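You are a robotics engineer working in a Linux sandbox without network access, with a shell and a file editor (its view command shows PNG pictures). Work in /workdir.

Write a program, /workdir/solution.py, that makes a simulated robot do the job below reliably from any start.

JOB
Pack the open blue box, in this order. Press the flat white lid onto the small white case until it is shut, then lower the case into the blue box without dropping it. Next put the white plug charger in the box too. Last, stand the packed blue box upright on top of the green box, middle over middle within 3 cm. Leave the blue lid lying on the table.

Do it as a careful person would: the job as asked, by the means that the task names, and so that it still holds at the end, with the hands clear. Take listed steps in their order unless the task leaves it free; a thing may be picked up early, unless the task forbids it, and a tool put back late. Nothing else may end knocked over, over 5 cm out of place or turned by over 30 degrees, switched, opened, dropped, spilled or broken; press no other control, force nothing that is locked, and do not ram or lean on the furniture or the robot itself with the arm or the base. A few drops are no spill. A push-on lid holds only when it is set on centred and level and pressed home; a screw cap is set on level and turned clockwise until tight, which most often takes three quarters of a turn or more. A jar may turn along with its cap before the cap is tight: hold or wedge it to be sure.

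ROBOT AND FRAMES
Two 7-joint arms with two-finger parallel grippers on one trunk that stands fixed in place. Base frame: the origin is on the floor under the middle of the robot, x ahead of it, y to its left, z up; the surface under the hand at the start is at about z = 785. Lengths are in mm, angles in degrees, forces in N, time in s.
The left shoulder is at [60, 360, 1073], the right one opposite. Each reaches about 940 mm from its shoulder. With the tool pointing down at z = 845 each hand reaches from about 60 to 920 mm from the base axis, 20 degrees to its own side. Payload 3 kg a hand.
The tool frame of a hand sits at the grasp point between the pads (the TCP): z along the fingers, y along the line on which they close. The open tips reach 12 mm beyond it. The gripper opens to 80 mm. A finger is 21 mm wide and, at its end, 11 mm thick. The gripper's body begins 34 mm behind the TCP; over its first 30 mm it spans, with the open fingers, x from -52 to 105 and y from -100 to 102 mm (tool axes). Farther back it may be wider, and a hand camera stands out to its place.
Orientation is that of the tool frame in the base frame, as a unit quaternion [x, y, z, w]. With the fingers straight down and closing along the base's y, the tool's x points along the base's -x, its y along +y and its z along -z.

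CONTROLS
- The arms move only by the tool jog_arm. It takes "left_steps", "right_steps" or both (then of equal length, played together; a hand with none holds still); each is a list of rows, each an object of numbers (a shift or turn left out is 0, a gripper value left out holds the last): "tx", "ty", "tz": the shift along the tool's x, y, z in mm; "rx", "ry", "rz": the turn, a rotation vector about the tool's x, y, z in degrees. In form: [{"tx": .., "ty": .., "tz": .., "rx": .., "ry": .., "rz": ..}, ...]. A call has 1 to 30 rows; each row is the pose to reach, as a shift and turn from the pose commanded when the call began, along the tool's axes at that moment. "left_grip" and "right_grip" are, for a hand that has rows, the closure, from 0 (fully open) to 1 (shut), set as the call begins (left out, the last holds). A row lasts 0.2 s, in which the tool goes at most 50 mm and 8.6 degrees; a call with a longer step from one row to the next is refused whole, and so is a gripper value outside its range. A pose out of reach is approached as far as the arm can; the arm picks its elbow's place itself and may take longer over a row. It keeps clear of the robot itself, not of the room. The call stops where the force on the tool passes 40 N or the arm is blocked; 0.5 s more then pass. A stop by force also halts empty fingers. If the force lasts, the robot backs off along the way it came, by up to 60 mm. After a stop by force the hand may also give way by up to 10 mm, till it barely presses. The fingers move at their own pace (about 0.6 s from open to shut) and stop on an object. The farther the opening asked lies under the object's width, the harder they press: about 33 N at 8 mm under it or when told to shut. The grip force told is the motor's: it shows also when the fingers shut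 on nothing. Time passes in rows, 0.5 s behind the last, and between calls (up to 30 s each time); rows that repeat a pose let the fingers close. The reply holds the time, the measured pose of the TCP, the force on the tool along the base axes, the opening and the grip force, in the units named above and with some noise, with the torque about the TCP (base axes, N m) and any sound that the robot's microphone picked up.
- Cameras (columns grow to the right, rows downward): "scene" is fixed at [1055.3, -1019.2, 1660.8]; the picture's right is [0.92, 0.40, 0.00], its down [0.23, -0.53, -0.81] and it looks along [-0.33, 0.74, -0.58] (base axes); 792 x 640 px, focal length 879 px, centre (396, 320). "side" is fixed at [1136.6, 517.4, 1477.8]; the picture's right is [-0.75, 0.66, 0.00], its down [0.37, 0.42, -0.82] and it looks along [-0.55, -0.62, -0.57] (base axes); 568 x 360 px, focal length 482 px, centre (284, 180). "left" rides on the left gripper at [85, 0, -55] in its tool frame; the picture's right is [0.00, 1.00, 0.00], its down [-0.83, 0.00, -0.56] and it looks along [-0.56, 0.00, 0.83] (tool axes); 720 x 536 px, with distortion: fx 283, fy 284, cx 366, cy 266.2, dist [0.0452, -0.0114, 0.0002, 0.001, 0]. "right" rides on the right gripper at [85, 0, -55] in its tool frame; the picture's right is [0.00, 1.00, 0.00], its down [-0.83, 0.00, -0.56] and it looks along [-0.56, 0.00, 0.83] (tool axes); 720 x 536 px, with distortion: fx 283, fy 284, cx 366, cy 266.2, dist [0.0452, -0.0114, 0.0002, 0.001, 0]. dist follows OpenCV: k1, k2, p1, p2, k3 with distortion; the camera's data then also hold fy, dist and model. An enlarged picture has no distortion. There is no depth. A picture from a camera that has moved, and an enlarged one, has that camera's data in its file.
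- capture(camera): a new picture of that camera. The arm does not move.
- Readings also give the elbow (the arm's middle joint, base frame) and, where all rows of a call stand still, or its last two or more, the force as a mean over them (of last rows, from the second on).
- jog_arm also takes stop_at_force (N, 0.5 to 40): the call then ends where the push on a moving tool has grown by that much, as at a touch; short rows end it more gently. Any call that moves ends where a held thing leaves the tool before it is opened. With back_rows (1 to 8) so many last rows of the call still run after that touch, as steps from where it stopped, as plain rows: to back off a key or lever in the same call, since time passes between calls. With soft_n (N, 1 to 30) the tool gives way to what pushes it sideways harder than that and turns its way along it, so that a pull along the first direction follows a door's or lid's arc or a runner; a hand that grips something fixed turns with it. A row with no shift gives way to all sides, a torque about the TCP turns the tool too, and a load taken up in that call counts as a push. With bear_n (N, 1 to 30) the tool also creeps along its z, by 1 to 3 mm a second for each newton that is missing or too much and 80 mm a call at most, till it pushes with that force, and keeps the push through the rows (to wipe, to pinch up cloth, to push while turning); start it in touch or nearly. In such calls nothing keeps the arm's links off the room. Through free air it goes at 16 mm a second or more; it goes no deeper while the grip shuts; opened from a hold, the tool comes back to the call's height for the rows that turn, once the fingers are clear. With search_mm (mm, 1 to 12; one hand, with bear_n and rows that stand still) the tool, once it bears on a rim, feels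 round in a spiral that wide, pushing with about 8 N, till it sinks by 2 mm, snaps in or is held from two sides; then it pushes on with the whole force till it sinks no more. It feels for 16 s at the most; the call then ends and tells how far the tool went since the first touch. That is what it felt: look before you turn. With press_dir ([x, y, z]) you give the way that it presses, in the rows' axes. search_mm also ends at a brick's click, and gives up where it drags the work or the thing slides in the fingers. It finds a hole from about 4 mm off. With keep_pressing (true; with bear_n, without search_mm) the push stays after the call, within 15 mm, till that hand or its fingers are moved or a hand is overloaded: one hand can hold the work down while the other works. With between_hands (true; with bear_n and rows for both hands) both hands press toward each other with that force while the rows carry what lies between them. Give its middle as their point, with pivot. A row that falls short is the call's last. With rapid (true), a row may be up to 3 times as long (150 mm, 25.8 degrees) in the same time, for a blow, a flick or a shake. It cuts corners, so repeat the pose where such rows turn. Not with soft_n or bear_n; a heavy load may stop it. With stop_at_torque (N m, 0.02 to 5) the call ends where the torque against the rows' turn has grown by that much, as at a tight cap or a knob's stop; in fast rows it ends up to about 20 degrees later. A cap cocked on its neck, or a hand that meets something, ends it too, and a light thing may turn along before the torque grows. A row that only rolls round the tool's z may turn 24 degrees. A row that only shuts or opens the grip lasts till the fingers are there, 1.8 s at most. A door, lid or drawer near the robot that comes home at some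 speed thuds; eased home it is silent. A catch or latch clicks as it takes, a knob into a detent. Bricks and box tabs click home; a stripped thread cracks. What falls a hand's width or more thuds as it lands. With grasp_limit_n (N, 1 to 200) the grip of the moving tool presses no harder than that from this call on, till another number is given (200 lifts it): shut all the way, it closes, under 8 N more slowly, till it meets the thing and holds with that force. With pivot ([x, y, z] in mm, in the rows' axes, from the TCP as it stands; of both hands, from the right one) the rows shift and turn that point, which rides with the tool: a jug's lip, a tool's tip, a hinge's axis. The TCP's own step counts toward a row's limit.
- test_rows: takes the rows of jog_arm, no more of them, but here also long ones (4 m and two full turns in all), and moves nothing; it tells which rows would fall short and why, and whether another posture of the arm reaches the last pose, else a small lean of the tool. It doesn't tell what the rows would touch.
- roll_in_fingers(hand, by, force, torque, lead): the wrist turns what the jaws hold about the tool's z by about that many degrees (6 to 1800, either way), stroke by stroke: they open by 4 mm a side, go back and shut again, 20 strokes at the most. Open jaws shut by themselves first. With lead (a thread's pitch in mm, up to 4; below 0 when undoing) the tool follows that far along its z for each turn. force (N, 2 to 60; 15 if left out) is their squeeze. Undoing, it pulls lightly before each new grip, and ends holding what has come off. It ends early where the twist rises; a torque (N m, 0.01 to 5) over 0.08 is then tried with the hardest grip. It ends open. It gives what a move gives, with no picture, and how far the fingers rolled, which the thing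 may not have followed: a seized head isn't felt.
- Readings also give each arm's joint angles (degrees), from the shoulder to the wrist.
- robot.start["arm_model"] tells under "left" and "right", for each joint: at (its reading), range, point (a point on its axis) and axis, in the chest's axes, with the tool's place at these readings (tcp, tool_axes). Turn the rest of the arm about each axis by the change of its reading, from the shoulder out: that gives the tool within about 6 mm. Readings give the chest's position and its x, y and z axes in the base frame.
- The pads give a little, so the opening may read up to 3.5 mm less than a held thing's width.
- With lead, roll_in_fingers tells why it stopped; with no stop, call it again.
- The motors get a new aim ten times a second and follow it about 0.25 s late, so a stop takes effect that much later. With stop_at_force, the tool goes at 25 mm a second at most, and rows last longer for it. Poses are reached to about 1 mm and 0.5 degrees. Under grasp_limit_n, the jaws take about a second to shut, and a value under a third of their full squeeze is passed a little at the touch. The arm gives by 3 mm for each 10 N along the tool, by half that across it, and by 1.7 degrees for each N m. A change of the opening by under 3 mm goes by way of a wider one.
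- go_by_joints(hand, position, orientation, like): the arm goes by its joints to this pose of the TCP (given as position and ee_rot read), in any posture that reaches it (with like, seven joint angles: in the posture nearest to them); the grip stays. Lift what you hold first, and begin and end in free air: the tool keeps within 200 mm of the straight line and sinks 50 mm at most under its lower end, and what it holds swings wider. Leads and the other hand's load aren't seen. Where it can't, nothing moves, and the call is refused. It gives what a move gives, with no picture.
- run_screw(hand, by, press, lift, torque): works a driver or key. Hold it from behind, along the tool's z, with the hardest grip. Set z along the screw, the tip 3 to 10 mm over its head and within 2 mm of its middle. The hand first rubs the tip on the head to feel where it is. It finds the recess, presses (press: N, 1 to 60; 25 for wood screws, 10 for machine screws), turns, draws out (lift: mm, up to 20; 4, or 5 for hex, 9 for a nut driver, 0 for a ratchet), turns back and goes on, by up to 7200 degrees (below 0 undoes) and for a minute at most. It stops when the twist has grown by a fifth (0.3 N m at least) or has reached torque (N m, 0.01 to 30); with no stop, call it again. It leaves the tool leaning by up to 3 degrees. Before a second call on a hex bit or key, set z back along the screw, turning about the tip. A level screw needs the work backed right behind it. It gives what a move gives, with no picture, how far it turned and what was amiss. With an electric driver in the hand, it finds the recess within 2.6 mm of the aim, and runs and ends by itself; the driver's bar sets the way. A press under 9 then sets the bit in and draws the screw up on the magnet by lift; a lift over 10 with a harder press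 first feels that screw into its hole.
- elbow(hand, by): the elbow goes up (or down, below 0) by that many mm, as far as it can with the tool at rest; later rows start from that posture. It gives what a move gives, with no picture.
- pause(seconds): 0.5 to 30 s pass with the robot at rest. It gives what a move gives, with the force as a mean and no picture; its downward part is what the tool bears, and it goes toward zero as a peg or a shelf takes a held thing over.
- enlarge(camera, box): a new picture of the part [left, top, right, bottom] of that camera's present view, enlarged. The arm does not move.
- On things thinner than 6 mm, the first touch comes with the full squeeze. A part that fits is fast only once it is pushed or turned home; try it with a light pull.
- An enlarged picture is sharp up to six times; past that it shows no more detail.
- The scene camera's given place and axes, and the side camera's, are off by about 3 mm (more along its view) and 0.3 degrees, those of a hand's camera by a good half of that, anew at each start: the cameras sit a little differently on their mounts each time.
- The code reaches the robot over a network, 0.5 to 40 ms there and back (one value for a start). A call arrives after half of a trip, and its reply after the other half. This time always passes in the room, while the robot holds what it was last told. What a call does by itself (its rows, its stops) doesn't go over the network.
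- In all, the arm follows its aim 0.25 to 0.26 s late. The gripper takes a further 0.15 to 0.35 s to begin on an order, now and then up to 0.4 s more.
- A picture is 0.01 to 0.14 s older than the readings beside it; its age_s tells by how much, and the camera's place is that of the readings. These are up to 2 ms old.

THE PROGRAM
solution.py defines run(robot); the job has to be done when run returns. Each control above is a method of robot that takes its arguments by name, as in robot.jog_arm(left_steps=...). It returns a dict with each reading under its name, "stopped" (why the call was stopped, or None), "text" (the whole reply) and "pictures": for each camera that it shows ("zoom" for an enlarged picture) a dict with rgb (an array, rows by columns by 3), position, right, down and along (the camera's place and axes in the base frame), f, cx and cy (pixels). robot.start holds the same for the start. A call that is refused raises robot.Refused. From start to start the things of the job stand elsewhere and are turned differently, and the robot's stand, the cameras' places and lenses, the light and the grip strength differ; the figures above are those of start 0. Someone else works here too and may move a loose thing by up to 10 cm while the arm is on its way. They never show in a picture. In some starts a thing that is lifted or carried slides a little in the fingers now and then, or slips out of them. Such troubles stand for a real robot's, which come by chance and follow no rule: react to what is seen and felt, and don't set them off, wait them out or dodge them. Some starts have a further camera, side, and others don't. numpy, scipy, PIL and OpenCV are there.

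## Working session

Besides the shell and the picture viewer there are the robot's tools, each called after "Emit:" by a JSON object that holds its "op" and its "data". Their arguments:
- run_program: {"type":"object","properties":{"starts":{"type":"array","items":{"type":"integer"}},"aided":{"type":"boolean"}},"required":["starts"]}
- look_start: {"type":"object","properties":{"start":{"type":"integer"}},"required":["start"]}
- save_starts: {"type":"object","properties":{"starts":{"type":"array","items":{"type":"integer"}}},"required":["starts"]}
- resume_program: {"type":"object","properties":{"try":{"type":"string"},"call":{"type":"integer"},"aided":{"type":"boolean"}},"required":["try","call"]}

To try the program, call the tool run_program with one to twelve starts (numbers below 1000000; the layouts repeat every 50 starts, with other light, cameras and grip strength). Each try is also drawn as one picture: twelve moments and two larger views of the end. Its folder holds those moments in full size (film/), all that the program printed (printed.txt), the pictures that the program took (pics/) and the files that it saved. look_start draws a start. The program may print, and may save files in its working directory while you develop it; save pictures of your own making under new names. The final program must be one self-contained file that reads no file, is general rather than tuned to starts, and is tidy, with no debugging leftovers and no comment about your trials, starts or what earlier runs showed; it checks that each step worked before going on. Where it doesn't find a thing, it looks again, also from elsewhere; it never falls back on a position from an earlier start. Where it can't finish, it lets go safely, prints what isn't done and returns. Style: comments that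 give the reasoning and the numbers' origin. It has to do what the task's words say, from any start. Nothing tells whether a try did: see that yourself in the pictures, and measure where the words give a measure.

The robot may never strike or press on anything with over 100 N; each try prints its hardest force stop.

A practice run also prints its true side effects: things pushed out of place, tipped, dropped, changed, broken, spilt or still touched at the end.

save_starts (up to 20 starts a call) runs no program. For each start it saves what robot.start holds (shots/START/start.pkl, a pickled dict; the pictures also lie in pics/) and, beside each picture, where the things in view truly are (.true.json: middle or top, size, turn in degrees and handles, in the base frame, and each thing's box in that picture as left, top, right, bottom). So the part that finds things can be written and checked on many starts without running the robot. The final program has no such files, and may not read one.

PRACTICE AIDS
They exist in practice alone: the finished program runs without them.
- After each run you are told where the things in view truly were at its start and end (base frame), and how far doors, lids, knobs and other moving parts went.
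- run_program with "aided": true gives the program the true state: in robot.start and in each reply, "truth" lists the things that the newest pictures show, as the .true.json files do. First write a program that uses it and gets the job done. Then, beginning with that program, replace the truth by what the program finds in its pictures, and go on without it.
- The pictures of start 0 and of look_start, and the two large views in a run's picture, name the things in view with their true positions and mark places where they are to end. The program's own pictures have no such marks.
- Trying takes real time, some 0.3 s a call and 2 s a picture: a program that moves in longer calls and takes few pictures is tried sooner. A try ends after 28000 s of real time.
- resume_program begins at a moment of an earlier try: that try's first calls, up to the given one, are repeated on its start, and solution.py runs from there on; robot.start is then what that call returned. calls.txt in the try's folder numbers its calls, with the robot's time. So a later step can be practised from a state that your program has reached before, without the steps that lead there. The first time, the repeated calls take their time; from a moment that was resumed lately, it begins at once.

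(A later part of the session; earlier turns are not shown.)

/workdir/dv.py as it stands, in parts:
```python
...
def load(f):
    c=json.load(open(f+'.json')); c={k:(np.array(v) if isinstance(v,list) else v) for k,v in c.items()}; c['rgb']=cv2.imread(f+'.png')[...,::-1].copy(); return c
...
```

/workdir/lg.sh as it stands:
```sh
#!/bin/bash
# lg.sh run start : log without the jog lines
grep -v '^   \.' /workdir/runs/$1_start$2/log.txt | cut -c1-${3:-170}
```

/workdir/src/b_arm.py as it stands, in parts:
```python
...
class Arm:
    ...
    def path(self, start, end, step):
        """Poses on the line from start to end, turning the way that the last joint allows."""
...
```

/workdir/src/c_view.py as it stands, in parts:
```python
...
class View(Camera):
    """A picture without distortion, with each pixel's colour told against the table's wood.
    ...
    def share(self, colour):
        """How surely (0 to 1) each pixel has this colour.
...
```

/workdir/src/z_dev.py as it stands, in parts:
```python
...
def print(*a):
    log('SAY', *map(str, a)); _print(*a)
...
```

```bash
cd /workdir; ./lg.sh 016 14 200
```

```text
1 0s identified case (898.5 -11.4 785.0 y-261.0 t0) (891.9 -13.1 785.0 y-265.1 t0) 0.91 TRUE(900 -8 785 y98 t0)
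2 0s identified lid (868.5 81.3 785.0 y-268.5 t0) (869.3 80.2 785.0 y-270.0 t0) 0.64 
3 0s identified charger (779.1 -338.2 785.0 y-260.2 t0) (778.1 -334.3 785.0 y-83.0 t0) 0.97 TRUE(781 -336 785 y-83 t0)
3 0s survey missing [] [('green box', 1.37), ('box', 2.02), ('case', 0.97), ('lid', 1.39), ('charger', 1.46)] 
8 29s measure case right (892.6 -7.2 785.0 y-258.2 t0) True 0.91 -1.73 TRUE(900 -8 785 y98 t0)
12 38s SAY Setback: the fingers missed the case 
20 45s identified case (894.7 12.4 785.0 y-261.8 t0) (903.4 13.6 785.0 y-263.2 t0) 0.97 TRUE(896 17 785 y97 t0)
20 45s survey missing [] [('green box', 1.6), ('box', 1.32), ('case', 0.73), ('lid', 0.78), ('charger', 1.06)] 
24 57s measure case left (896.4 17.8 785.0 y-258.8 t0) True 0.94 0.75 TRUE(896 17 785 y97 t0)
26 60s SAY Setback: the fingers met something on their way to the case 
32 66s survey missing [] [('green box', 1.6), ('box', 1.01), ('case', 0.72), ('lid', 0.77), ('charger', 1.11)] 
36 76s measure case left (896.3 18.1 785.0 y-259.2 t0) True 0.91 0.22 TRUE(896 17 785 y97 t0)
39 82s closed case left (893.6 28.6 854.0 y10.8 t50) 47.30 cost 172 TRUE(893 29 785 y101 t0)
42 90s lowered case (616.2 127.8 879.4 y30.0 t50) [ 1.2 -0.9  0.6] False TRUE(616 128 810 y120 t0)
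43 92s lowered case (617.3 127.1 881.8 y29.8 t50) [ 2.3 -1.6 28. ] True TRUE(617 127 813 y120 t0)
46 94s measure case left (618.7 128.3 785.0 y-240.2 t0) True 1.00 0.90 TRUE(617 127 785 y120 t0)
51 104s measure lid left (870.4 86.5 785.0 y-269.6 t0) True 1.00 1.56 TRUE(870 85 785 y90 t0)
54 109s closed lid left (869.6 87.1 801.7 y0.5 t30) 57.30 cost 48 TRUE(869 87 785 y90 t0)
57 112s measure case left (618.2 128.4 785.0 y-240.1 t0) True 0.99 0.75 TRUE(617 127 785 y120 t0)
58 112s in hand lid left (631.3 134.8 906.1 y-240.3 t0) False 0.66 [0. 0. 0.] 0.00 TRUE(631 135 907 y119 t0)
58 112s SAY Setback: the lid does not show in the hand 
63 114s survey missing [] [('green box', 0.59), ('box', 0.54), ('case', 0.63), ('charger', 1.1)] 
65 122s lowered lid (420.7 -159.2 827.9 y0.1 t30) [0.7 0.8 0.7] False TRUE(420 -159 812 y90 t0)
66 125s lowered lid (420.2 -160.7 801.2 y0.1 t30) [ 0.2 -0.7 -1. ] True TRUE(419 -161 785 y90 t0)
69 128s measure lid left (420.4 -159.8 785.0 y-269.8 t0) True 1.00 0.20 TRUE(420 -161 785 y90 t0)
75 133s survey missing [] [('green box', 1.61), ('box', 0.67), ('case', 0.69), ('lid', 1.09), ('charger', 1.08)] 
79 141s measure lid right (413.9 -159.5 785.0 y89.9 t0) True 1.00 4.50 TRUE(420 -161 785 y90 t0)
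82 146s closed lid right (413.6 -160.0 797.0 y0.0 t0) 57.40 cost 17 TRUE(419 -160 785 y90 t0)
85 151s measure case right (613.0 124.6 785.0 y-239.9 t0) True 0.96 4.67 TRUE(617 127 785 y120 t0)
86 151s in hand lid right (631.9 136.0 906.5 y-240.2 t1) True 0.90 [-0.9  0.9 -0.6] 0.15 TRUE(637 138 907 y120 t1)
88 155s lowered lid (613.3 123.4 863.6 y30.3 t0) [ 0.7  0.1 -0.9] True TRUE(618 126 852 y120 t0)
90 159s press lid (612.6 122.6 862.8 y30.3 t1) True TRUE(618 126 850 y120 t1)
95 167s measure shut case right (620.1 121.4 785.0 y-239.9 t0) True 1.00 4.50 TRUE(617 125 785 y120 t0)
98 172s closed shut case right (620.8 120.7 861.0 y-239.9 t0) 40.60 cost 33 TRUE(617 126 785 y120 t0)
101 176s in hand shut case right (711.5 -95.4 908.9 y-205.1 t1) True 1.00 [-0.9 -0.4  1.4] 0.85 TRUE(707 -94 909 y155 t1)
102 176s measure box right (756.9 -111.4 785.0 y-26.2 t0) True  4.50 TRUE(737 -103 785 y152 t0)
104 184s lowered shut case (726.1 -97.7 865.0 y-206.6 t1) [-0.4  0.1 -0.4] True TRUE(720 -95 789 y153 t1)
108 188s measure box right (757.9 -111.4 785.0 y-27.8 t0) True  4.50 TRUE(737 -103 785 y152 t0)
109 188s in box shut case (730.0 -97.5 789.0 y-27.7 t0) TRUE(720 -94 789 y153 t0)
113 195s measure charger right (778.1 -334.3 785.0 y-83.0 t0) False 0.00 4.50 TRUE(832 -361 785 y-85 t0)
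113 195s SAY Setback: the charger is not where it was 
120 199s identified charger (829.6 -366.9 785.0 y-267.8 t0) (831.6 -366.2 785.0 y-84.9 t0) 0.99 TRUE(832 -361 785 y-85 t0)
120 199s survey missing [] [('green box', 1.6), ('box', 0.68), ('charger', 0.99)] 
124 211s measure charger right (832.8 -365.6 785.0 y-84.6 t0) True 0.96 5.25 TRUE(832 -361 785 y-85 t0)
127 216s closed charger right (832.7 -365.2 801.6 y-264.6 t0) 35.60 cost 40 TRUE(832 -361 785 y-85 t0)
130 220s in hand charger right (759.2 -111.0 914.2 y-27.7 t1) True 0.97 [ 1.4 -1.1 -0.9] 0.81 TRUE(754 -110 915 y-28 t0)
131 220s measure box right (742.7 -102.9 785.0 y-27.0 t0) True  5.25 TRUE(737 -103 785 y152 t0)
133 224s SAY Setback: the charger did not come down in the box 
138 226s survey missing [] [('green box', 1.06), ('box', 0.76)] 
141 235s lowered charger (499.3 -240.7 826.4 y-209.9 t1) [ 0.9 -0.3 -0.7] False TRUE(496 -238 809 y-30 t1)
142 238s lowered charger (498.6 -240.5 801.8 y-210.0 t1) [ 0.2 -0.1 -0.3] True TRUE(495 -238 785 y-30 t1)
145 240s measure charger right (499.8 -242.2 785.0 y-30.1 t0) True 0.95 3.32 TRUE(494 -240 785 y-30 t0)
151 245s survey missing [] [('green box', 1.59), ('box', 0.89), ('charger', 0.93)] 
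155 255s measure charger right (489.3 -235.7 785.0 y-30.0 t0) True 0.99 5.06 TRUE(494 -240 785 y-30 t0)
158 260s closed charger right (489.3 -236.3 803.2 y-30.3 t0) 35.30 cost 38 TRUE(495 -240 785 y-30 t0)
161 264s in hand charger right (742.9 -103.7 911.4 y-27.1 t0) True 0.99 [0.4 0.7 0.1] 0.22 TRUE(749 -108 911 y-27 t1)
162 264s measure box right (731.3 -99.1 785.0 y-24.0 t0) True  5.06 TRUE(737 -103 785 y152 t0)
164 268s SAY Setback: the charger did not come down in the box 
169 270s survey missing [] [('green box', 1.32), ('box', 0.91)] 
172 280s lowered charger (501.1 -241.3 827.8 y-30.1 t0) [ 1.1 -0.4 -0.3] False TRUE(507 -244 810 y-30 t0)
173 283s lowered charger (499.9 -241.3 803.3 y-30.0 t0) [-0.1 -0.4  0.2] True TRUE(506 -244 785 y-30 t0)
176 286s measure charger right (500.3 -240.2 785.0 y-29.9 t0) True 1.00 4.42 TRUE(506 -244 785 y-30 t0)
182 290s survey missing [] [('green box', 1.6), ('box', 0.81), ('charger', 0.91)] 
186 298s measure charger right (500.0 -240.7 785.0 y-30.0 t0) True 1.00 4.81 TRUE(506 -244 785 y-30 t0)
189 303s closed charger right (500.9 -241.7 802.7 y-30.0 t0) 35.20 cost 38 TRUE(505 -244 785 y-30 t0)
192 307s in hand charger right (729.0 -97.7 914.4 y-24.1 t0) True 1.00 [ 1.6  0.9 -0.9] 0.29 TRUE(736 -101 914 y-24 t0)
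193 307s measure box right (735.1 -99.1 785.0 y-27.0 t0) True  4.81 TRUE(737 -103 785 y152 t0)
195 311s SAY Setback: the charger did not come down in the box 
200 313s survey missing [] [('green box', 1.04), ('box', 0.99)] 
203 322s lowered charger (501.3 -242.1 827.0 y-29.9 t1) [ 0.4 -0.6 -0.1] False TRUE(506 -244 810 y-30 t0)
204 324s lowered charger (501.2 -241.6 802.6 y-30.3 t0) [ 0.3 -0.1  0.5] True TRUE(506 -244 785 y-30 t0)
207 327s measure charger right (500.7 -240.7 785.0 y-30.3 t0) True 1.00 4.14 TRUE(506 -244 785 y-30 t0)
213 331s survey missing [] [('green box', 1.61), ('box', 0.82), ('charger', 0.85)] 
217 339s measure charger right (500.2 -239.9 785.0 y-30.2 t0) True 0.99 5.02 TRUE(506 -244 785 y-30 t0)
220 345s closed charger right (500.5 -240.7 802.4 y-30.2 t0) 35.10 cost 38 TRUE(506 -244 785 y-30 t0)
223 349s in hand charger right (734.4 -100.7 913.6 y-27.2 t1) True 1.00 [ 0.9  0.4 -0.7] 0.47 TRUE(741 -105 913 y-27 t0)
224 349s measure box right (734.1 -99.1 785.0 y-27.0 t0) True  5.02 TRUE(737 -103 785 y152 t0)
226 353s SAY Setback: the charger did not come down in the box 
231 354s survey missing [] [('green box', 1.04), ('box', 0.98)] 
234 364s lowered charger (500.9 -240.0 827.7 y-30.0 t0) [0.5 0.7 0.4] False TRUE(506 -244 810 y-30 t0)
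235 367s lowered charger (501.4 -240.1 802.1 y-30.0 t1) [ 1.   0.6 -0.2] True TRUE(507 -244 785 y-30 t0)
238 370s measure charger right (500.6 -239.1 785.0 y-30.0 t0) True 0.98 4.58 TRUE(507 -244 785 y-30 t0)
244 374s survey missing [] [('green box', 1.62), ('box', 0.85), ('charger', 0.81)] 
248 382s measure charger right (501.3 -238.9 785.0 y-29.9 t0) True 0.99 4.79 TRUE(507 -244 785 y-30 t0)
251 387s closed charger right (501.2 -240.5 803.0 y-30.0 t0) 35.30 cost 38 TRUE(507 -244 785 y-30 t0)
254 391s in hand charger right (734.9 -99.3 913.3 y-26.8 t0) True 1.00 [ 0.8  0.8 -0.3] 0.13 TRUE(741 -103 913 y-27 t0)
255 391s measure box right (735.1 -98.1 785.0 y-27.0 t0) True  4.79 TRUE(737 -103 785 y152 t0)
257 395s SAY Setback: the charger did not come down in the box 
262 396s survey missing [] [('green box', 1.04), ('box', 0.97)] 
265 405s lowered charger (500.2 -240.8 827.4 y-30.1 t0) [-0.1  0.3 -0.3] False TRUE(505 -244 809 y-30 t0)
266 408s lowered charger (500.2 -240.0 802.8 y-30.1 t0) [-0.1  1.1  0.1] True TRUE(505 -244 785 y-30 t0)
269 411s measure charger right (499.4 -240.2 785.0 y-30.2 t0) True 0.99 4.23 TRUE(505 -244 785 y-30 t0)
275 414s survey missing [] [('green box', 1.62), ('box', 0.83), ('charger', 0.9)] 
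279 423s measure charger right (499.2 -239.2 785.0 y-30.0 t0) True 0.98 4.13 TRUE(505 -244 785 y-30 t0)
282 428s closed charger right (498.7 -239.3 803.8 y-30.1 t0) 35.10 cost 38 TRUE(505 -244 785 y-30 t0)
285 432s in hand charger right (736.6 -98.4 913.6 y-27.3 t0) True 0.97 [-0.9  0.7  0.1] 0.36 TRUE(742 -102 913 y-27 t0)
286 432s measure box right (735.1 -99.1 785.0 y-27.7 t0) True  4.13 TRUE(737 -103 785 y152 t0)
288 436s SAY Setback: the charger did not come down in the box 
293 438s survey missing [] [('green box', 1.3), ('box', 0.99)] 
296 447s lowered charger (497.9 -240.3 827.5 y-30.1 t1) [-1.1 -0.1 -0.6] False TRUE(504 -244 808 y-30 t1)
297 449s lowered charger (498.7 -239.4 804.1 y-30.1 t0) [-0.3  0.8  1. ] True TRUE(505 -244 785 y-30 t0)
300 452s measure charger right (499.6 -238.9 785.0 y-30.0 t0) True 0.99 4.28 TRUE(505 -244 785 y-30 t0)
306 456s survey missing [] [('green box', 1.61), ('box', 0.84), ('charger', 0.84)] 
310 464s measure charger right (499.6 -239.5 785.0 y-30.1 t0) True 0.99 4.82 TRUE(505 -244 785 y-30 t0)
313 470s closed charger right (499.2 -239.9 802.2 y-29.9 t0) 35.50 cost 38 TRUE(505 -244 785 y-30 t0)
316 474s in hand charger right (736.3 -97.7 912.5 y-28.2 t0) True 1.00 [ 0.4  0.8 -0.9] 0.29 TRUE(742 -102 912 y-28 t0)
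317 474s measure box right (735.1 -99.1 785.0 y-27.7 t0) True  4.82 TRUE(737 -103 785 y152 t0)
319 478s SAY Setback: the charger did not come down in the box 
324 480s survey missing [] [('green box', 1.33), ('box', 0.98)] 
327 489s lowered charger (500.2 -240.8 826.2 y-30.1 t0) [ 0.3  0.  -0.9] False TRUE(506 -244 809 y-30 t0)
328 492s lowered charger (499.8 -241.1 802.2 y-30.0 t0) [-0.1 -0.3  0.1] True TRUE(506 -244 785 y-30 t0)
331 495s measure charger right (500.0 -240.7 785.0 y-30.2 t0) True 1.00 4.71 TRUE(506 -244 785 y-30 t0)
337 498s survey missing [] [('green box', 1.62), ('box', 0.83), ('charger', 0.84)] 
341 507s measure charger right (500.1 -240.5 785.0 y-30.2 t0) True 0.99 4.54 TRUE(506 -244 785 y-30 t0)
344 512s closed charger right (499.5 -240.9 802.8 y-30.3 t0) 35.60 cost 38 TRUE(506 -244 785 y-30 t0)
347 517s in hand charger right (736.8 -98.6 912.1 y-27.6 t0) True 1.00 [-0.2  0.4 -0.6] 0.15 TRUE(743 -103 912 y-28 t0)
348 517s measure box right (735.1 -100.0 785.0 y-27.7 t0) True  4.54 TRUE(737 -103 785 y152 t0)
350 520s SAY Setback: the charger did not come down in the box 
355 522s survey missing [] [('green box', 1.04), ('box', 1.0)] 
358 531s lowered charger (499.3 -239.3 827.4 y-30.0 t0) [-0.3  0.9 -0. ] False TRUE(505 -242 810 y-30 t0)
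359 533s lowered charger (499.6 -239.8 802.8 y-30.0 t0) [-0.   0.4  0.4] True TRUE(506 -244 785 y-30 t0)
362 536s measure charger right (500.1 -239.2 785.0 y-29.9 t0) True 1.00 4.22 TRUE(506 -244 785 y-30 t0)
368 541s SAY Not done: put the charger in the blue box; stand the blue box on the green box 
368 541s END cpu 60 
```

```bash
cd /workdir; sed -n 1,75p runs/016_start14/log.txt | cut -c1-260; ls runs/016_start14 runs/016_start14/pics | head -80
```

```text
1 0s identified case (898.5 -11.4 785.0 y-261.0 t0) (891.9 -13.1 785.0 y-265.1 t0) 0.91 TRUE(900 -8 785 y98 t0)
2 0s identified lid (868.5 81.3 785.0 y-268.5 t0) (869.3 80.2 785.0 y-270.0 t0) 0.64 
3 0s identified charger (779.1 -338.2 785.0 y-260.2 t0) (778.1 -334.3 785.0 y-83.0 t0) 0.97 TRUE(781 -336 785 y-83 t0)
3 0s survey missing [] [('green box', 1.37), ('box', 2.02), ('case', 0.97), ('lid', 1.39), ('charger', 1.46)] 
   .4 l [ 382.2  480.9 1117.9] o80.0 F[-0.2  0.5  0.7] n8   {}
   .5 r [ 515.5 -255.1 1159.7] o69.9 F[-1.2  0.   0.3] n5   {}
   .6 r [892.3 -13.5 950.8] o69.9 F[ 0.3 -0.1 -0.5] n11   {}
   .7 r [892.9 -13.4 913.7] o69.9 F[-0.1  0.4  0.5] n3   {'case': ([900.0, -8.0, 820.0], 98.0, 0)}
8 29s measure case right (892.6 -7.2 785.0 y-258.2 t0) True 0.91 -1.73 TRUE(900 -8 785 y98 t0)
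   .9 r [892.5  -7.6 893.9] o69.9 F[ 0.2  0.7 -0.2] n2   {'case': ([900.0, -8.0, 820.0], 98.0, 0)}
   .10 r [896.4  -6.8 871.4] o69.9 F[-0.4 -0.7  1. ] n3   {'case': ([900.0, -8.0, 820.0], 98.0, 0)}
   .11 r [895.6  -5.6 871.9] o0.1 F[-1.   0.1 -0.1] n5   {'case': ([896.0, 18.0, 820.0], 97.0, 0)}
   .12 r [896.3  -5.7 871.1] o69.3 F[-0.6  0.8 -0.2] n5   {'case': ([896.0, 17.0, 820.0], 97.0, 0)}
12 38s SAY Setback: the fingers missed the case 
   .13 r [893.8  -6.  948.6] o69.3 F[-0.4 -0.4  0. ] n3   {}
   .14 r [ 379.5 -477.1 1127. ] o69.3 F[-0.3 -0.9 -0.2] n16   {}
   .15 r [ 380.3 -480.  1119.6] o69.3 F[0.4 0.1 0.6] n1   {}
20 45s identified case (894.7 12.4 785.0 y-261.8 t0) (903.4 13.6 785.0 y-263.2 t0) 0.97 TRUE(896 17 785 y97 t0)
20 45s survey missing [] [('green box', 1.6), ('box', 1.32), ('case', 0.73), ('lid', 0.78), ('charger', 1.06)] 
   .21 l [ 382.6  480.6 1117.7] o80.0 F[ 1.1 -0.5 -0.2] n5   {}
   .22 l [896.5  23.5 948.3] o80.0 F[ 1.2 -0.1  1. ] n16   {}
   .23 l [897.6  23.2 914. ] o80.0 F[ 0.5 -0.6 -0.1] n3   {'case': ([896.0, 17.0, 820.0], 97.0, 0)}
24 57s measure case left (896.4 17.8 785.0 y-258.8 t0) True 0.94 0.75 TRUE(896 17 785 y97 t0)
   .25 l [890.6  25.8 895.6] o80.0 F[-0.1  0.2 -0.3] n2   {'case': ([896.0, 17.0, 820.0], 97.0, 0)}
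   .26 l [893.1  22.4 887. ] o80.0 F[-0.1 -0.5  1.3] n3  stopped in row 3 (left hand): the arm was blocked (forearm on something outside); the commanded pose is now the measured one {'case': ([896.0, 17.0, 820.0], 97.0, 0)}
26 60s SAY Setback: the fingers met something on their way to the case 
   .27 l [893.   23.4 948.2] o80.0 F[-0.8 -0.7 -0.1] n2   {}
   .28 l [ 378.8  477.9 1121.5] o80.0 F[ 0.9 -0.8  0.2] n16   {}
32 66s survey missing [] [('green box', 1.6), ('box', 1.01), ('case', 0.72), ('lid', 0.77), ('charger', 1.11)] 
   .33 l [ 377.9  477.9 1121.5] o80.0 F[0.2 0.4 0.1] n5   {}
   .34 l [895.7  30.7 947.8] o80.0 F[-0.3  0.   0. ] n16   {}
   .35 l [894.4  28.9 912.1] o80.0 F[-0.5 -0.2  0.5] n3   {'case': ([896.0, 17.0, 820.0], 97.0, 0)}
36 76s measure case left (896.3 18.1 785.0 y-259.2 t0) True 0.91 0.22 TRUE(896 17 785 y97 t0)
   .37 l [894.5  29.5 893.5] o80.0 F[ 0.1  0.  -0.1] n1   {'case': ([896.0, 17.0, 820.0], 97.0, 0)}
   .38 l [893.6  28.7 853.9] o80.0 F[ 0.1  0.6 -1.2] n3   {'case': ([896.0, 17.0, 820.0], 97.0, 0), ' lid': ([870.0, 85.0, 790.0], 90.0, 0)}
   .39 l [893.6  28.6 854. ] o47.3 F[0.2 0.2 0.8] n5   {'case': ([893.0, 29.0, 821.0], 101.0, 0), ' lid': ([870.0, 85.0, 790.0], 90.0, 0)}
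39 82s closed case left (893.6 28.6 854.0 y10.8 t50) 47.30 cost 172 TRUE(893 29 785 y101 t0)
   .40 l [895.4  27.2 941.1] o47.3 F[-0.8  0.1 -1.7] n4   {'case': ([895.0, 27.0, 908.0], 101.0, 0)}
   .41 l [614.7 127.9 942.8] o47.3 F[ 0.5 -0.7 -0.3] n12   {'case': ([614.0, 128.0, 909.0], 120.0, 0)}
   .42 l [616.2 127.8 879.4] o47.3 F[-0.7  0.1 -0.9] n5   {'case': ([616.0, 128.0, 846.0], 120.0, 0)}
42 90s lowered case (616.2 127.8 879.4 y30.0 t50) [ 1.2 -0.9  0.6] False TRUE(616 128 810 y120 t0)
   .43 l [617.3 127.1 881.8] o47.3 F[-0.2  0.  -0.2] n14  stopped in row 3 (left hand): the arm was blocked (forearm on something outside); the commanded pose is now the measured one {'case': ([617.0, 127.0, 848.0], 120.0, 0)}
43 92s lowered case (617.3 127.1 881.8 y29.8 t50) [ 2.3 -1.6 28. ] True TRUE(617 127 813 y120 t0)
   .44 l [617.3 127.1 881.8] o57.4 F[0.9 0.  0.8] n5   {'case': ([617.0, 127.0, 820.0], 120.0, 0)}
   .45 l [616.8 127.2 942.7] o57.4 F[ 0.2 -0.2 -0.3] n2   {}
46 94s measure case left (618.7 128.3 785.0 y-240.2 t0) True 1.00 0.90 TRUE(617 127 785 y120 t0)
   .47 l [616.8 127.2 942.5] o79.3 F[ 0.2  0.8 -0.2] n5   {}
   .48 l [616.9 127.9 947.5] o79.3 F[ 0.3  0.8 -0.2] n1   {}
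   .49 l [871.4  82.1 946.9] o79.3 F[-0.8  0.8 -1. ] n10   {}
   .50 l [869.   80.  861.8] o79.3 F[-0.2  0.1  0.5] n6   {' lid': ([870.0, 85.0, 790.0], 90.0, 0)}
51 104s measure lid left (870.4 86.5 785.0 y-269.6 t0) True 1.00 1.56 TRUE(870 85 785 y90 t0)
   .52 l [870.5  86.  841.6] o79.3 F[1.1 0.  0.1] n1   {' lid': ([870.0, 85.0, 790.0], 90.0, 0)}
   .53 l [870.5  86.8 802.4] o79.3 F[0.  0.1 0.5] n3   {' lid': ([870.0, 85.0, 790.0], 90.0, 0)}
   .54 l [869.6  87.1 801.7] o57.3 F[-0.4  0.6 -0.3] n5   {' lid': ([869.0, 87.0, 790.0], 90.0, 0)}
54 109s closed lid left (869.6 87.1 801.7 y0.5 t30) 57.30 cost 48 TRUE(869 87 785 y90 t0)
   .55 l [869.7  87.4 897.6] o57.3 F[ 1.   0.3 -0.8] n4   {' lid': ([869.0, 87.0, 886.0], 90.0, 0)}
   .56 l [631.3 134.8 923.3] o57.3 F[0.  0.  0.1] n10   {'case': ([617.0, 127.0, 820.0], 120.0, 0), ' lid': ([631.0, 135.0, 912.0], 119.0, 0)}
57 112s measure case left (618.2 128.4 785.0 y-240.1 t0) True 0.99 0.75 TRUE(617 127 785 y120 t0)
58 112s in hand lid left (631.3 134.8 906.1 y-240.3 t0) False 0.66 [0. 0. 0.] 0.00 TRUE(631 135 907 y119 t0)
58 112s SAY Setback: the lid does not show in the hand 
   .59 l [631.7 134.8 923.4] o57.3 F[ 0.4  0.1 -0.8] n5   {'case': ([617.0, 127.0, 820.0], 120.0, 0), ' lid': ([631.0, 135.0, 912.0], 119.0, 0)}
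63 114s survey missing [] [('green box', 0.59), ('box', 0.54), ('case', 0.63), ('charger', 1.1)] 
   .64 l [ 421.8 -160.6  903.6] o57.3 F[-0.2 -0.2  0.7] n15   {' lid': ([421.0, -161.0, 892.0], 90.0, 0)}
   .65 l [ 420.7 -159.2  827.9] o57.3 F[ 0.6  0.6 -0.2] n6   {' lid': ([420.0, -159.0, 817.0], 90.0, 0)}
65 122s lowered lid (420.7 -159.2 827.9 y0.1 t30) [0.7 0.8 0.7] False TRUE(420 -159 812 y90 t0)
   .66 l [ 420.2 -160.7  801.2] o57.3 F[0.4 0.1 0.6] n14  stopped in row 12 (left hand): F; cmd on the row's line, as far along as the tool got {' lid': ([419.0, -161.0, 790.0], 90.0, 0)}
66 125s lowered lid (420.2 -160.7 801.2 y0.1 t30) [ 0.2 -0.7 -1. ] True TRUE(419 -161 785 y90 t0)
   .67 l [ 420.2 -160.7  801.2] o67.4 F[ 0.5  1.  -0.3] n5   {' lid': ([420.0, -161.0, 790.0], 90.0, 0)}
   .68 l [ 419.  -159.4  860.8] o67.4 F[-0.5  0.2  0. ] n2   {' lid': ([420.0, -161.0, 790.0], 90.0, 0)}
69 128s measure lid left (420.4 -159.8 785.0 y-269.8 t0) True 1.00 0.20 TRUE(420 -161 785 y90 t0)
   .70 l [ 419.8 -159.2  909.7] o67.4 F[ 0.6 -1.1  0.5] n2   {}
   .71 l [ 380.6  479.2 1120. ] o67.4 F[ 0.4 -1.2 -0.2] n15   {}
75 133s survey missing [] [('green box', 1.61), ('box', 0.67), ('case', 0.69), ('lid', 1.09), ('charger', 1.08)] 
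   .76 r [ 380.3 -480.7 1118.8] o79.7 F[ 0.5 -0.5  0.1] n5   {}
   .77 r [ 419.8 -159.3  905.3] o79.7 F[-0.7  0.4 -0.1] n9   {}
runs/016_start14:
calls.txt
film
film.png
log.txt
pics
printed.txt
solution.py

runs/016_start14/pics:
000_left.json
000_left.png
000_right.json
000_right.png
000_scene.json
000_scene.png
000_side.json
000_side.png
001_zoom.json
001_zoom.png
003_zoom.json
003_zoom.png
004_zoom.json
004_zoom.png
012_zoom.json
012_zoom.png
022_scene.json
022_scene.png
023_right.json
023_right.png
024_left.json
024_left.png
025_side.json
025_side.png
026_zoom.json
026_zoom.png
032_zoom.json
032_zoom.png
038_scene.json
038_scene.png
039_right.json
039_right.png
040_left.json
040_left.png
041_side.json
041_side.png
046_zoom.json
046_zoom.png
059_zoom.json
059_zoom.png
066_zoom.json
066_zoom.png
073_zoom.json
073_zoom.png
074_zoom.json
074_zoom.png
076_scene.json
076_scene.png
077_right.json
077_right.png
078_left.json
078_left.png
079_side.json
079_side.png
086_zoom.json
086_zoom.png
090_scene.json
090_scene.png
091_right.json
091_right.png
092_left.json
092_left.png
093_side.json
093_side.png
098_zoom.json
098_zoom.png
105_zoom.json
105_zoom.png
106_zoom.json
106_zoom.png
```

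View /workdir/runs/016_start14/film.png

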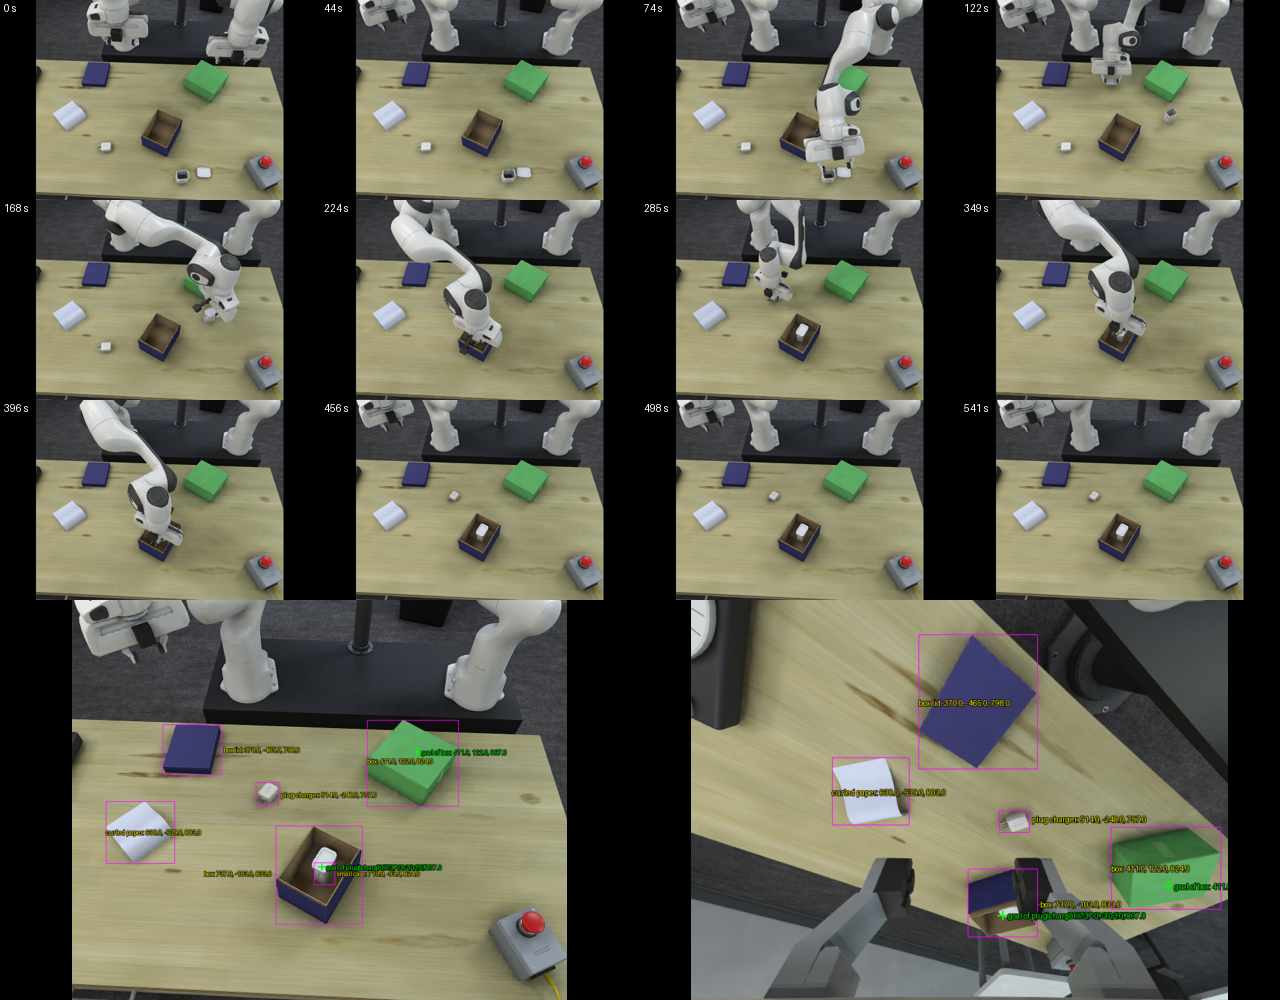

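```bash
cd /workdir; cat runs/016_start14/printed.txt | tail -30; sed -n 1,14p runs/016_start14/calls.txt | cut -c1-250; cat mm.py dv.py
```

```text
Setback: the fingers missed the case
Setback: the fingers met something on their way to the case
Setback: the lid does not show in the hand
Setback: the charger is not where it was
Setback: the charger did not come down in the box
Setback: the charger did not come down in the box
Setback: the charger did not come down in the box
Setback: the charger did not come down in the box
Setback: the charger did not come down in the box
Setback: the charger did not come down in the box
Setback: the charger did not come down in the box
Setback: the charger did not come down in the box
Not done: put the charger in the blue box; stand the blue box on the green box
1 9.6 s enlarge
2 12.5 s enlarge
3 17.0 s enlarge
4 21.8 s jog_arm
5 23.7 s jog_arm
6 27.2 s jog_arm
7 29.3 s jog_arm
8 29.3 s enlarge
9 30.4 s jog_arm
10 32.5 s jog_arm
11 35.0 s jog_arm
12 37.5 s jog_arm
13 39.5 s jog_arm
14 44.0 s jog_arm
"""mm.py out cols w files..."""
import sys,cv2,numpy as np,os
out,cols,w=sys.argv[1],int(sys.argv[2]),int(sys.argv[3]); fs=sys.argv[4:]
h=w*3//4; rows=(len(fs)+cols-1)//cols
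M=np.zeros((rows*h,cols*w,3),np.uint8)
for i,f in enumerate(fs):
    im=cv2.imread(f); s=min(w/im.shape[1],h/im.shape[0]); t=cv2.resize(im,None,fx=s,fy=s,interpolation=cv2.INTER_AREA)[:h,:w].copy()
    cv2.putText(t,os.path.basename(f)[:-4],(3,16),0,0.55,(0,255,255),2)
    M[i//cols*h:i//cols*h+t.shape[0],i%cols*w:i%cols*w+t.shape[1]]=t
cv2.imwrite(out,M)
import json,cv2,numpy as np,sys
def load(f):
    c=json.load(open(f+'.json')); c={k:(np.array(v) if isinstance(v,list) else v) for k,v in c.items()}; c['rgb']=cv2.imread(f+'.png')[...,::-1].copy(); return c
def proj(c,P):
    d=np.asarray(P,float)-c['position']; z=d@c['along']; x=d@c['right']/z; y=d@c['down']/z
    if 'dist' in c:
        k1,k2,p1,p2,k3=c['dist']; r=x*x+y*y; g=1+r*(k1+r*(k2+r*k3)); x,y=x*g+2*p1*x*y+p2*(r+2*x*x),y*g+p1*(r+2*y*y)+2*p2*x*y
    return np.stack([c['cx']+c['f']*x,c['cy']+c.get('fy',c['f'])*y],-1)
def rect(x,y,z,a,b,yaw):
    t=np.radians(yaw); u=np.array([np.cos(t),np.sin(t),0]); v=np.array([-u[1],u[0],0])
    return np.array([[x,y,z]+i*a/2*u+j*b/2*v for i,j in((1,1),(1,-1),(-1,-1),(-1,1))])
import pickle,glob
def start(s):
    st=pickle.load(open(f'/workdir/shots/{s}/start.pkl','rb')); th={}
    for f in glob.glob(f'/workdir/shots/{s}/pics/*.true.json'):
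        for t in json.load(open(f))['things']:
            n=t['name']
            if n=='box': n='blue' if t['size'][0]<130 else 'green'
            th[n]=t
    return st,th
```

```bash
cd /workdir; ls runs/016_start14/pics | grep png | sed -n 30,60p | tr '\n' ' '; ls runs/016_start14/film; python3 mm.py /tmp/a.png 3 520 runs/016_start14/pics/074_zoom.png runs/016_start14/pics/1{30,31,32,33,34,35,36,37,38,39,40,41,42}_zoom.png 2>&1 | tail -1; grep -n "met some" -B4 runs/016_start9/log.txt | cut -c1-220; grep enlarge runs/016_start14/calls.txt | head -30 | tr '\n' ';'
```

```text
091_right.png 092_left.png 093_side.png 098_zoom.png 105_zoom.png 106_zoom.png 116_zoom.png 123_zoom.png 124_zoom.png 132_zoom.png 133_zoom.png 137_zoom.png 141_scene.png 142_right.png 143_left.png 144_side.png 145_zoom.png 150_zoom.png 156_zoom.png 157_zoom.png 162_scene.png 163_right.png 164_left.png 165_side.png 173_zoom.png 176_scene.png 177_right.png 178_left.png 179_side.png 183_zoom.png 190_zoom.png 00_0s.png
01_44s.png
02_74s.png
03_122s.png
04_168s.png
05_224s.png
06_285s.png
07_349s.png
08_396s.png
09_456s.png
10_498s.png
11_541s.png
AttributeError: 'NoneType' object has no attribute 'shape'
34-   .35 r [ 502.3 -117.6  858.4] o79.9 F[-0.1  0.   1.1] n4   {' lid': ([502.0, -120.0, 790.0], 90.0, 0)}
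35-36 77s measure lid right (501.0 -119.8 785.0 y89.5 t0) True 1.00 0.42 TRUE(502 -120 785 y90 t0)
36-   .37 r [ 500.7 -119.7  838.1] o79.9 F[-0.4 -0.1  0.1] n1   {' lid': ([502.0, -120.0, 790.0], 90.0, 0)}
37-   .38 r [ 501.7 -120.2  797.4] o79.9 F[-0.2 -0.7  0.2] n3  stopped in row 3 (right hand): F; cmd on the row's line, as far along as the tool got {' lid': ([502.0, -120.0, 790.0], 90.0, 0)}
38:38 81s SAY Setback: the fingers met something on their way to the lid 
--
44-   .47 r [ 502.2 -120.2  858.6] o79.9 F[-0.3  1.7 -0.4] n4   {' lid': ([502.0, -120.0, 790.0], 90.0, 0)}
45-48 92s measure lid right (501.0 -120.1 785.0 y89.5 t0) True 1.00 0.39 TRUE(502 -120 785 y90 t0)
46-   .49 r [ 501.3 -120.4  838.1] o79.9 F[ 0.1  0.2 -0.3] n1   {' lid': ([502.0, -120.0, 790.0], 90.0, 0)}
47-   .50 r [ 500.9 -120.8  797. ] o79.9 F[0.8 0.3 0.8] n3  stopped in row 3 (right hand): F; cmd on the row's line, as far along as the tool got {' lid': ([502.0, -120.0, 790.0], 90.0, 0)}
48:50 96s SAY Setback: the fingers met something on their way to the lid 
1 9.6 s enlarge;2 12.5 s enlarge;3 17.0 s enlarge;8 29.3 s enlarge;20 49.0 s enlarge;24 57.4 s enlarge;36 76.5 s enlarge;46 94.2 s enlarge;51 103.6 s enlarge;57 112.4 s enlarge;58 112.5 s enlarge;69 128.0 s enlarge;79 141.0 s enlarge;85 151.3 s enlarge;86 151.4 s enlarge;95 166.9 s enlarge;101 176.0 s enlarge;102 176.1 s enlarge;108 187.7 s enlarge;109 187.8 s enlarge;113 194.7 s enlarge;120 203.2 s enlarge;124 211.2 s enlarge;130 220.4 s enlarge;131 220.5 s enlarge;145 240.3 s enlarge;155 254.7 s enlarge;161 264.2 s enlarge;162 264.3 s enlarge;176 285.8 s enlarge;
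```

```bash
cd /workdir; P=runs/016_start14/pics; python3 mm.py /tmp/a.png 3 520 $P/074_zoom.png $P/124_zoom.png $P/132_zoom.png $P/157_zoom.png $P/191_zoom.png runs/016_start14/film/02_74s.png runs/016_start14/film/04_168s.png runs/016_start14/film/06_285s.png runs/016_start14/film/03_122s.png
```

```text
(no output)
```

View /tmp/a.png

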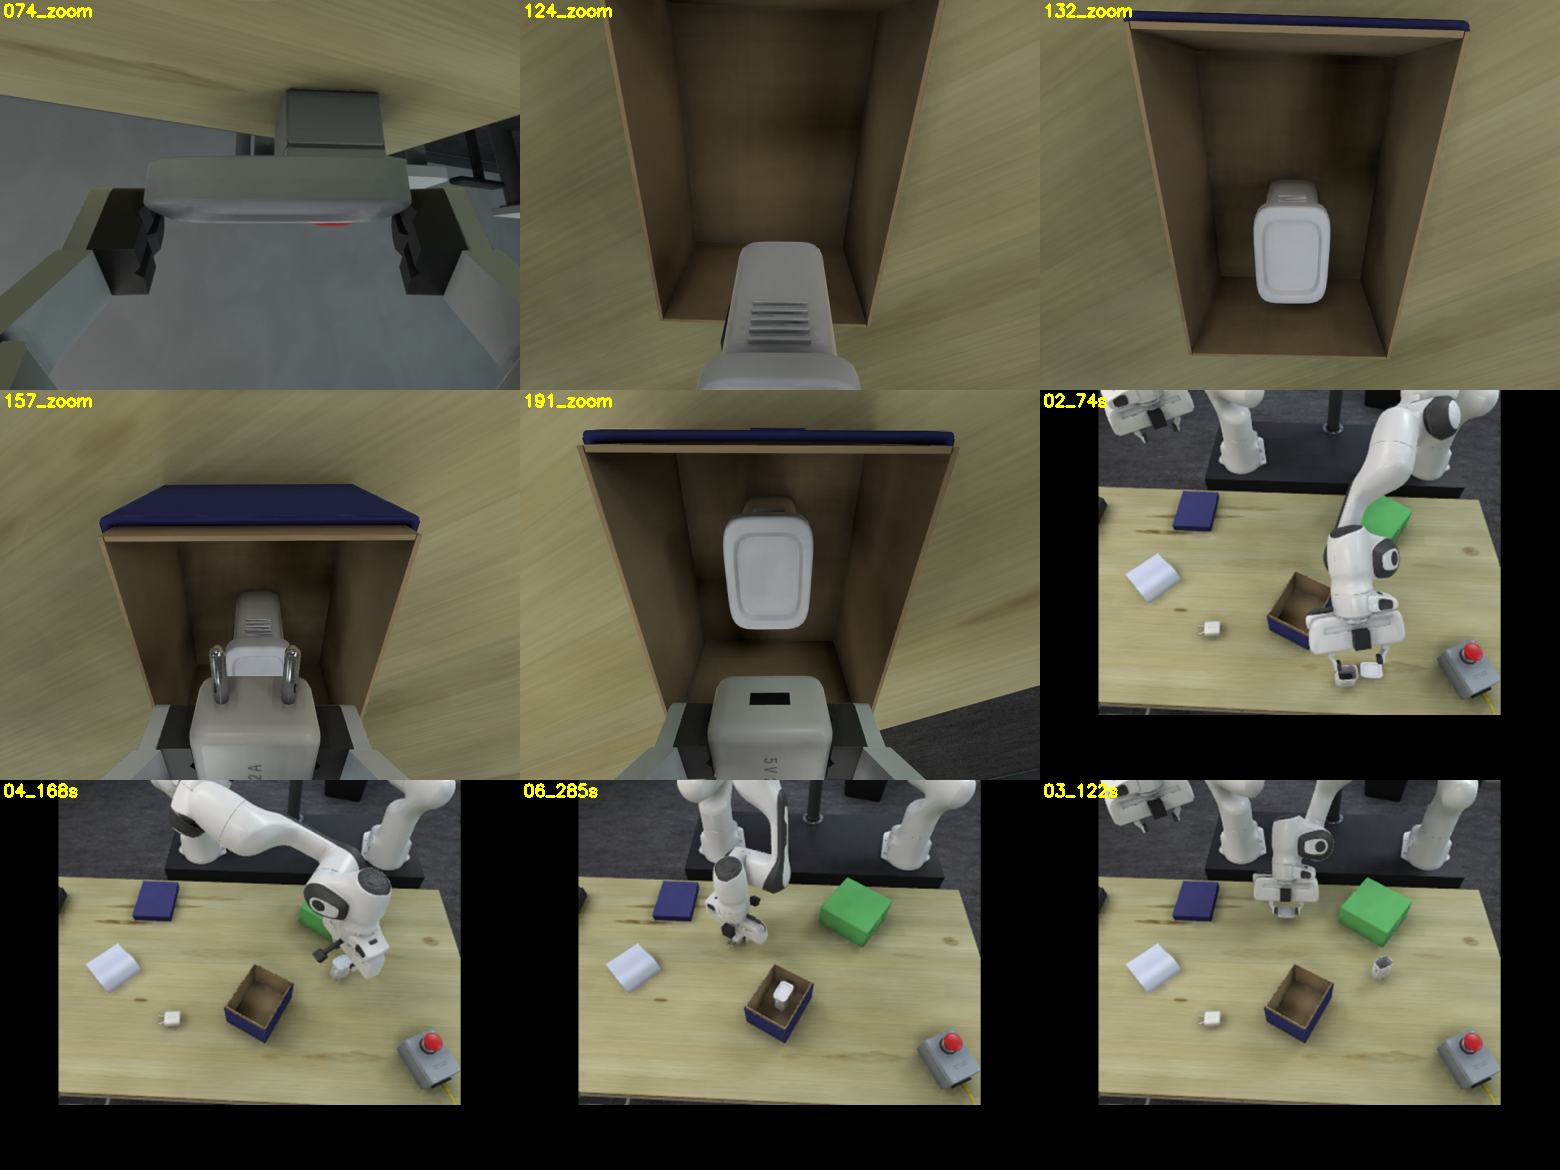

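```bash
cd /workdir; cat src/[a-y]_*.py > /tmp/sol.py; cat > /tmp/v.py <<'E'
import sys; sys.path[:0]=['/tmp','/workdir']
from sol import *; import dv
P='runs/016_start14/pics/'
w=View(dv.load(P+'091_right')).wood
out=[]
for n in ('124','132','157','191'):
    p=dv.load(P+n+'_zoom'); v=View(p,w)
    m=np.dstack([v.share('blue'),v.share('wood'),v.share('brown')])*255
    r=np.clip(128+v.redder*500,0,255); b=np.clip(128+v.bluer*500,0,255); l=np.clip(200+v.lighter*100,0,255)
    row=[p['rgb'][...,::-1],m.astype(np.uint8)]+[cv2.cvtColor(np.uint8(a),cv2.COLOR_GRAY2BGR) for a in (r,b)]
    out.append(np.hstack([cv2.resize(np.ascontiguousarray(a),(400,300)) for a in row])); print(v.wood,w)
cv2.imwrite('/tmp/a.png',np.vstack(out))
E
python3 /tmp/v.py
```

```text
[ 0.03421068 -0.32286024  4.711216  ] [ 0.01421595 -0.27552366  5.013508  ]
[ 0.03017426 -0.30676985  4.757188  ] [ 0.01421595 -0.27552366  5.013508  ]
[ 0.03043747 -0.30155897  4.7874436 ] [ 0.01421595 -0.27552366  5.013508  ]
[ 0.0358777  -0.31768227  4.891837  ] [ 0.01421595 -0.27552366  5.013508  ]
```

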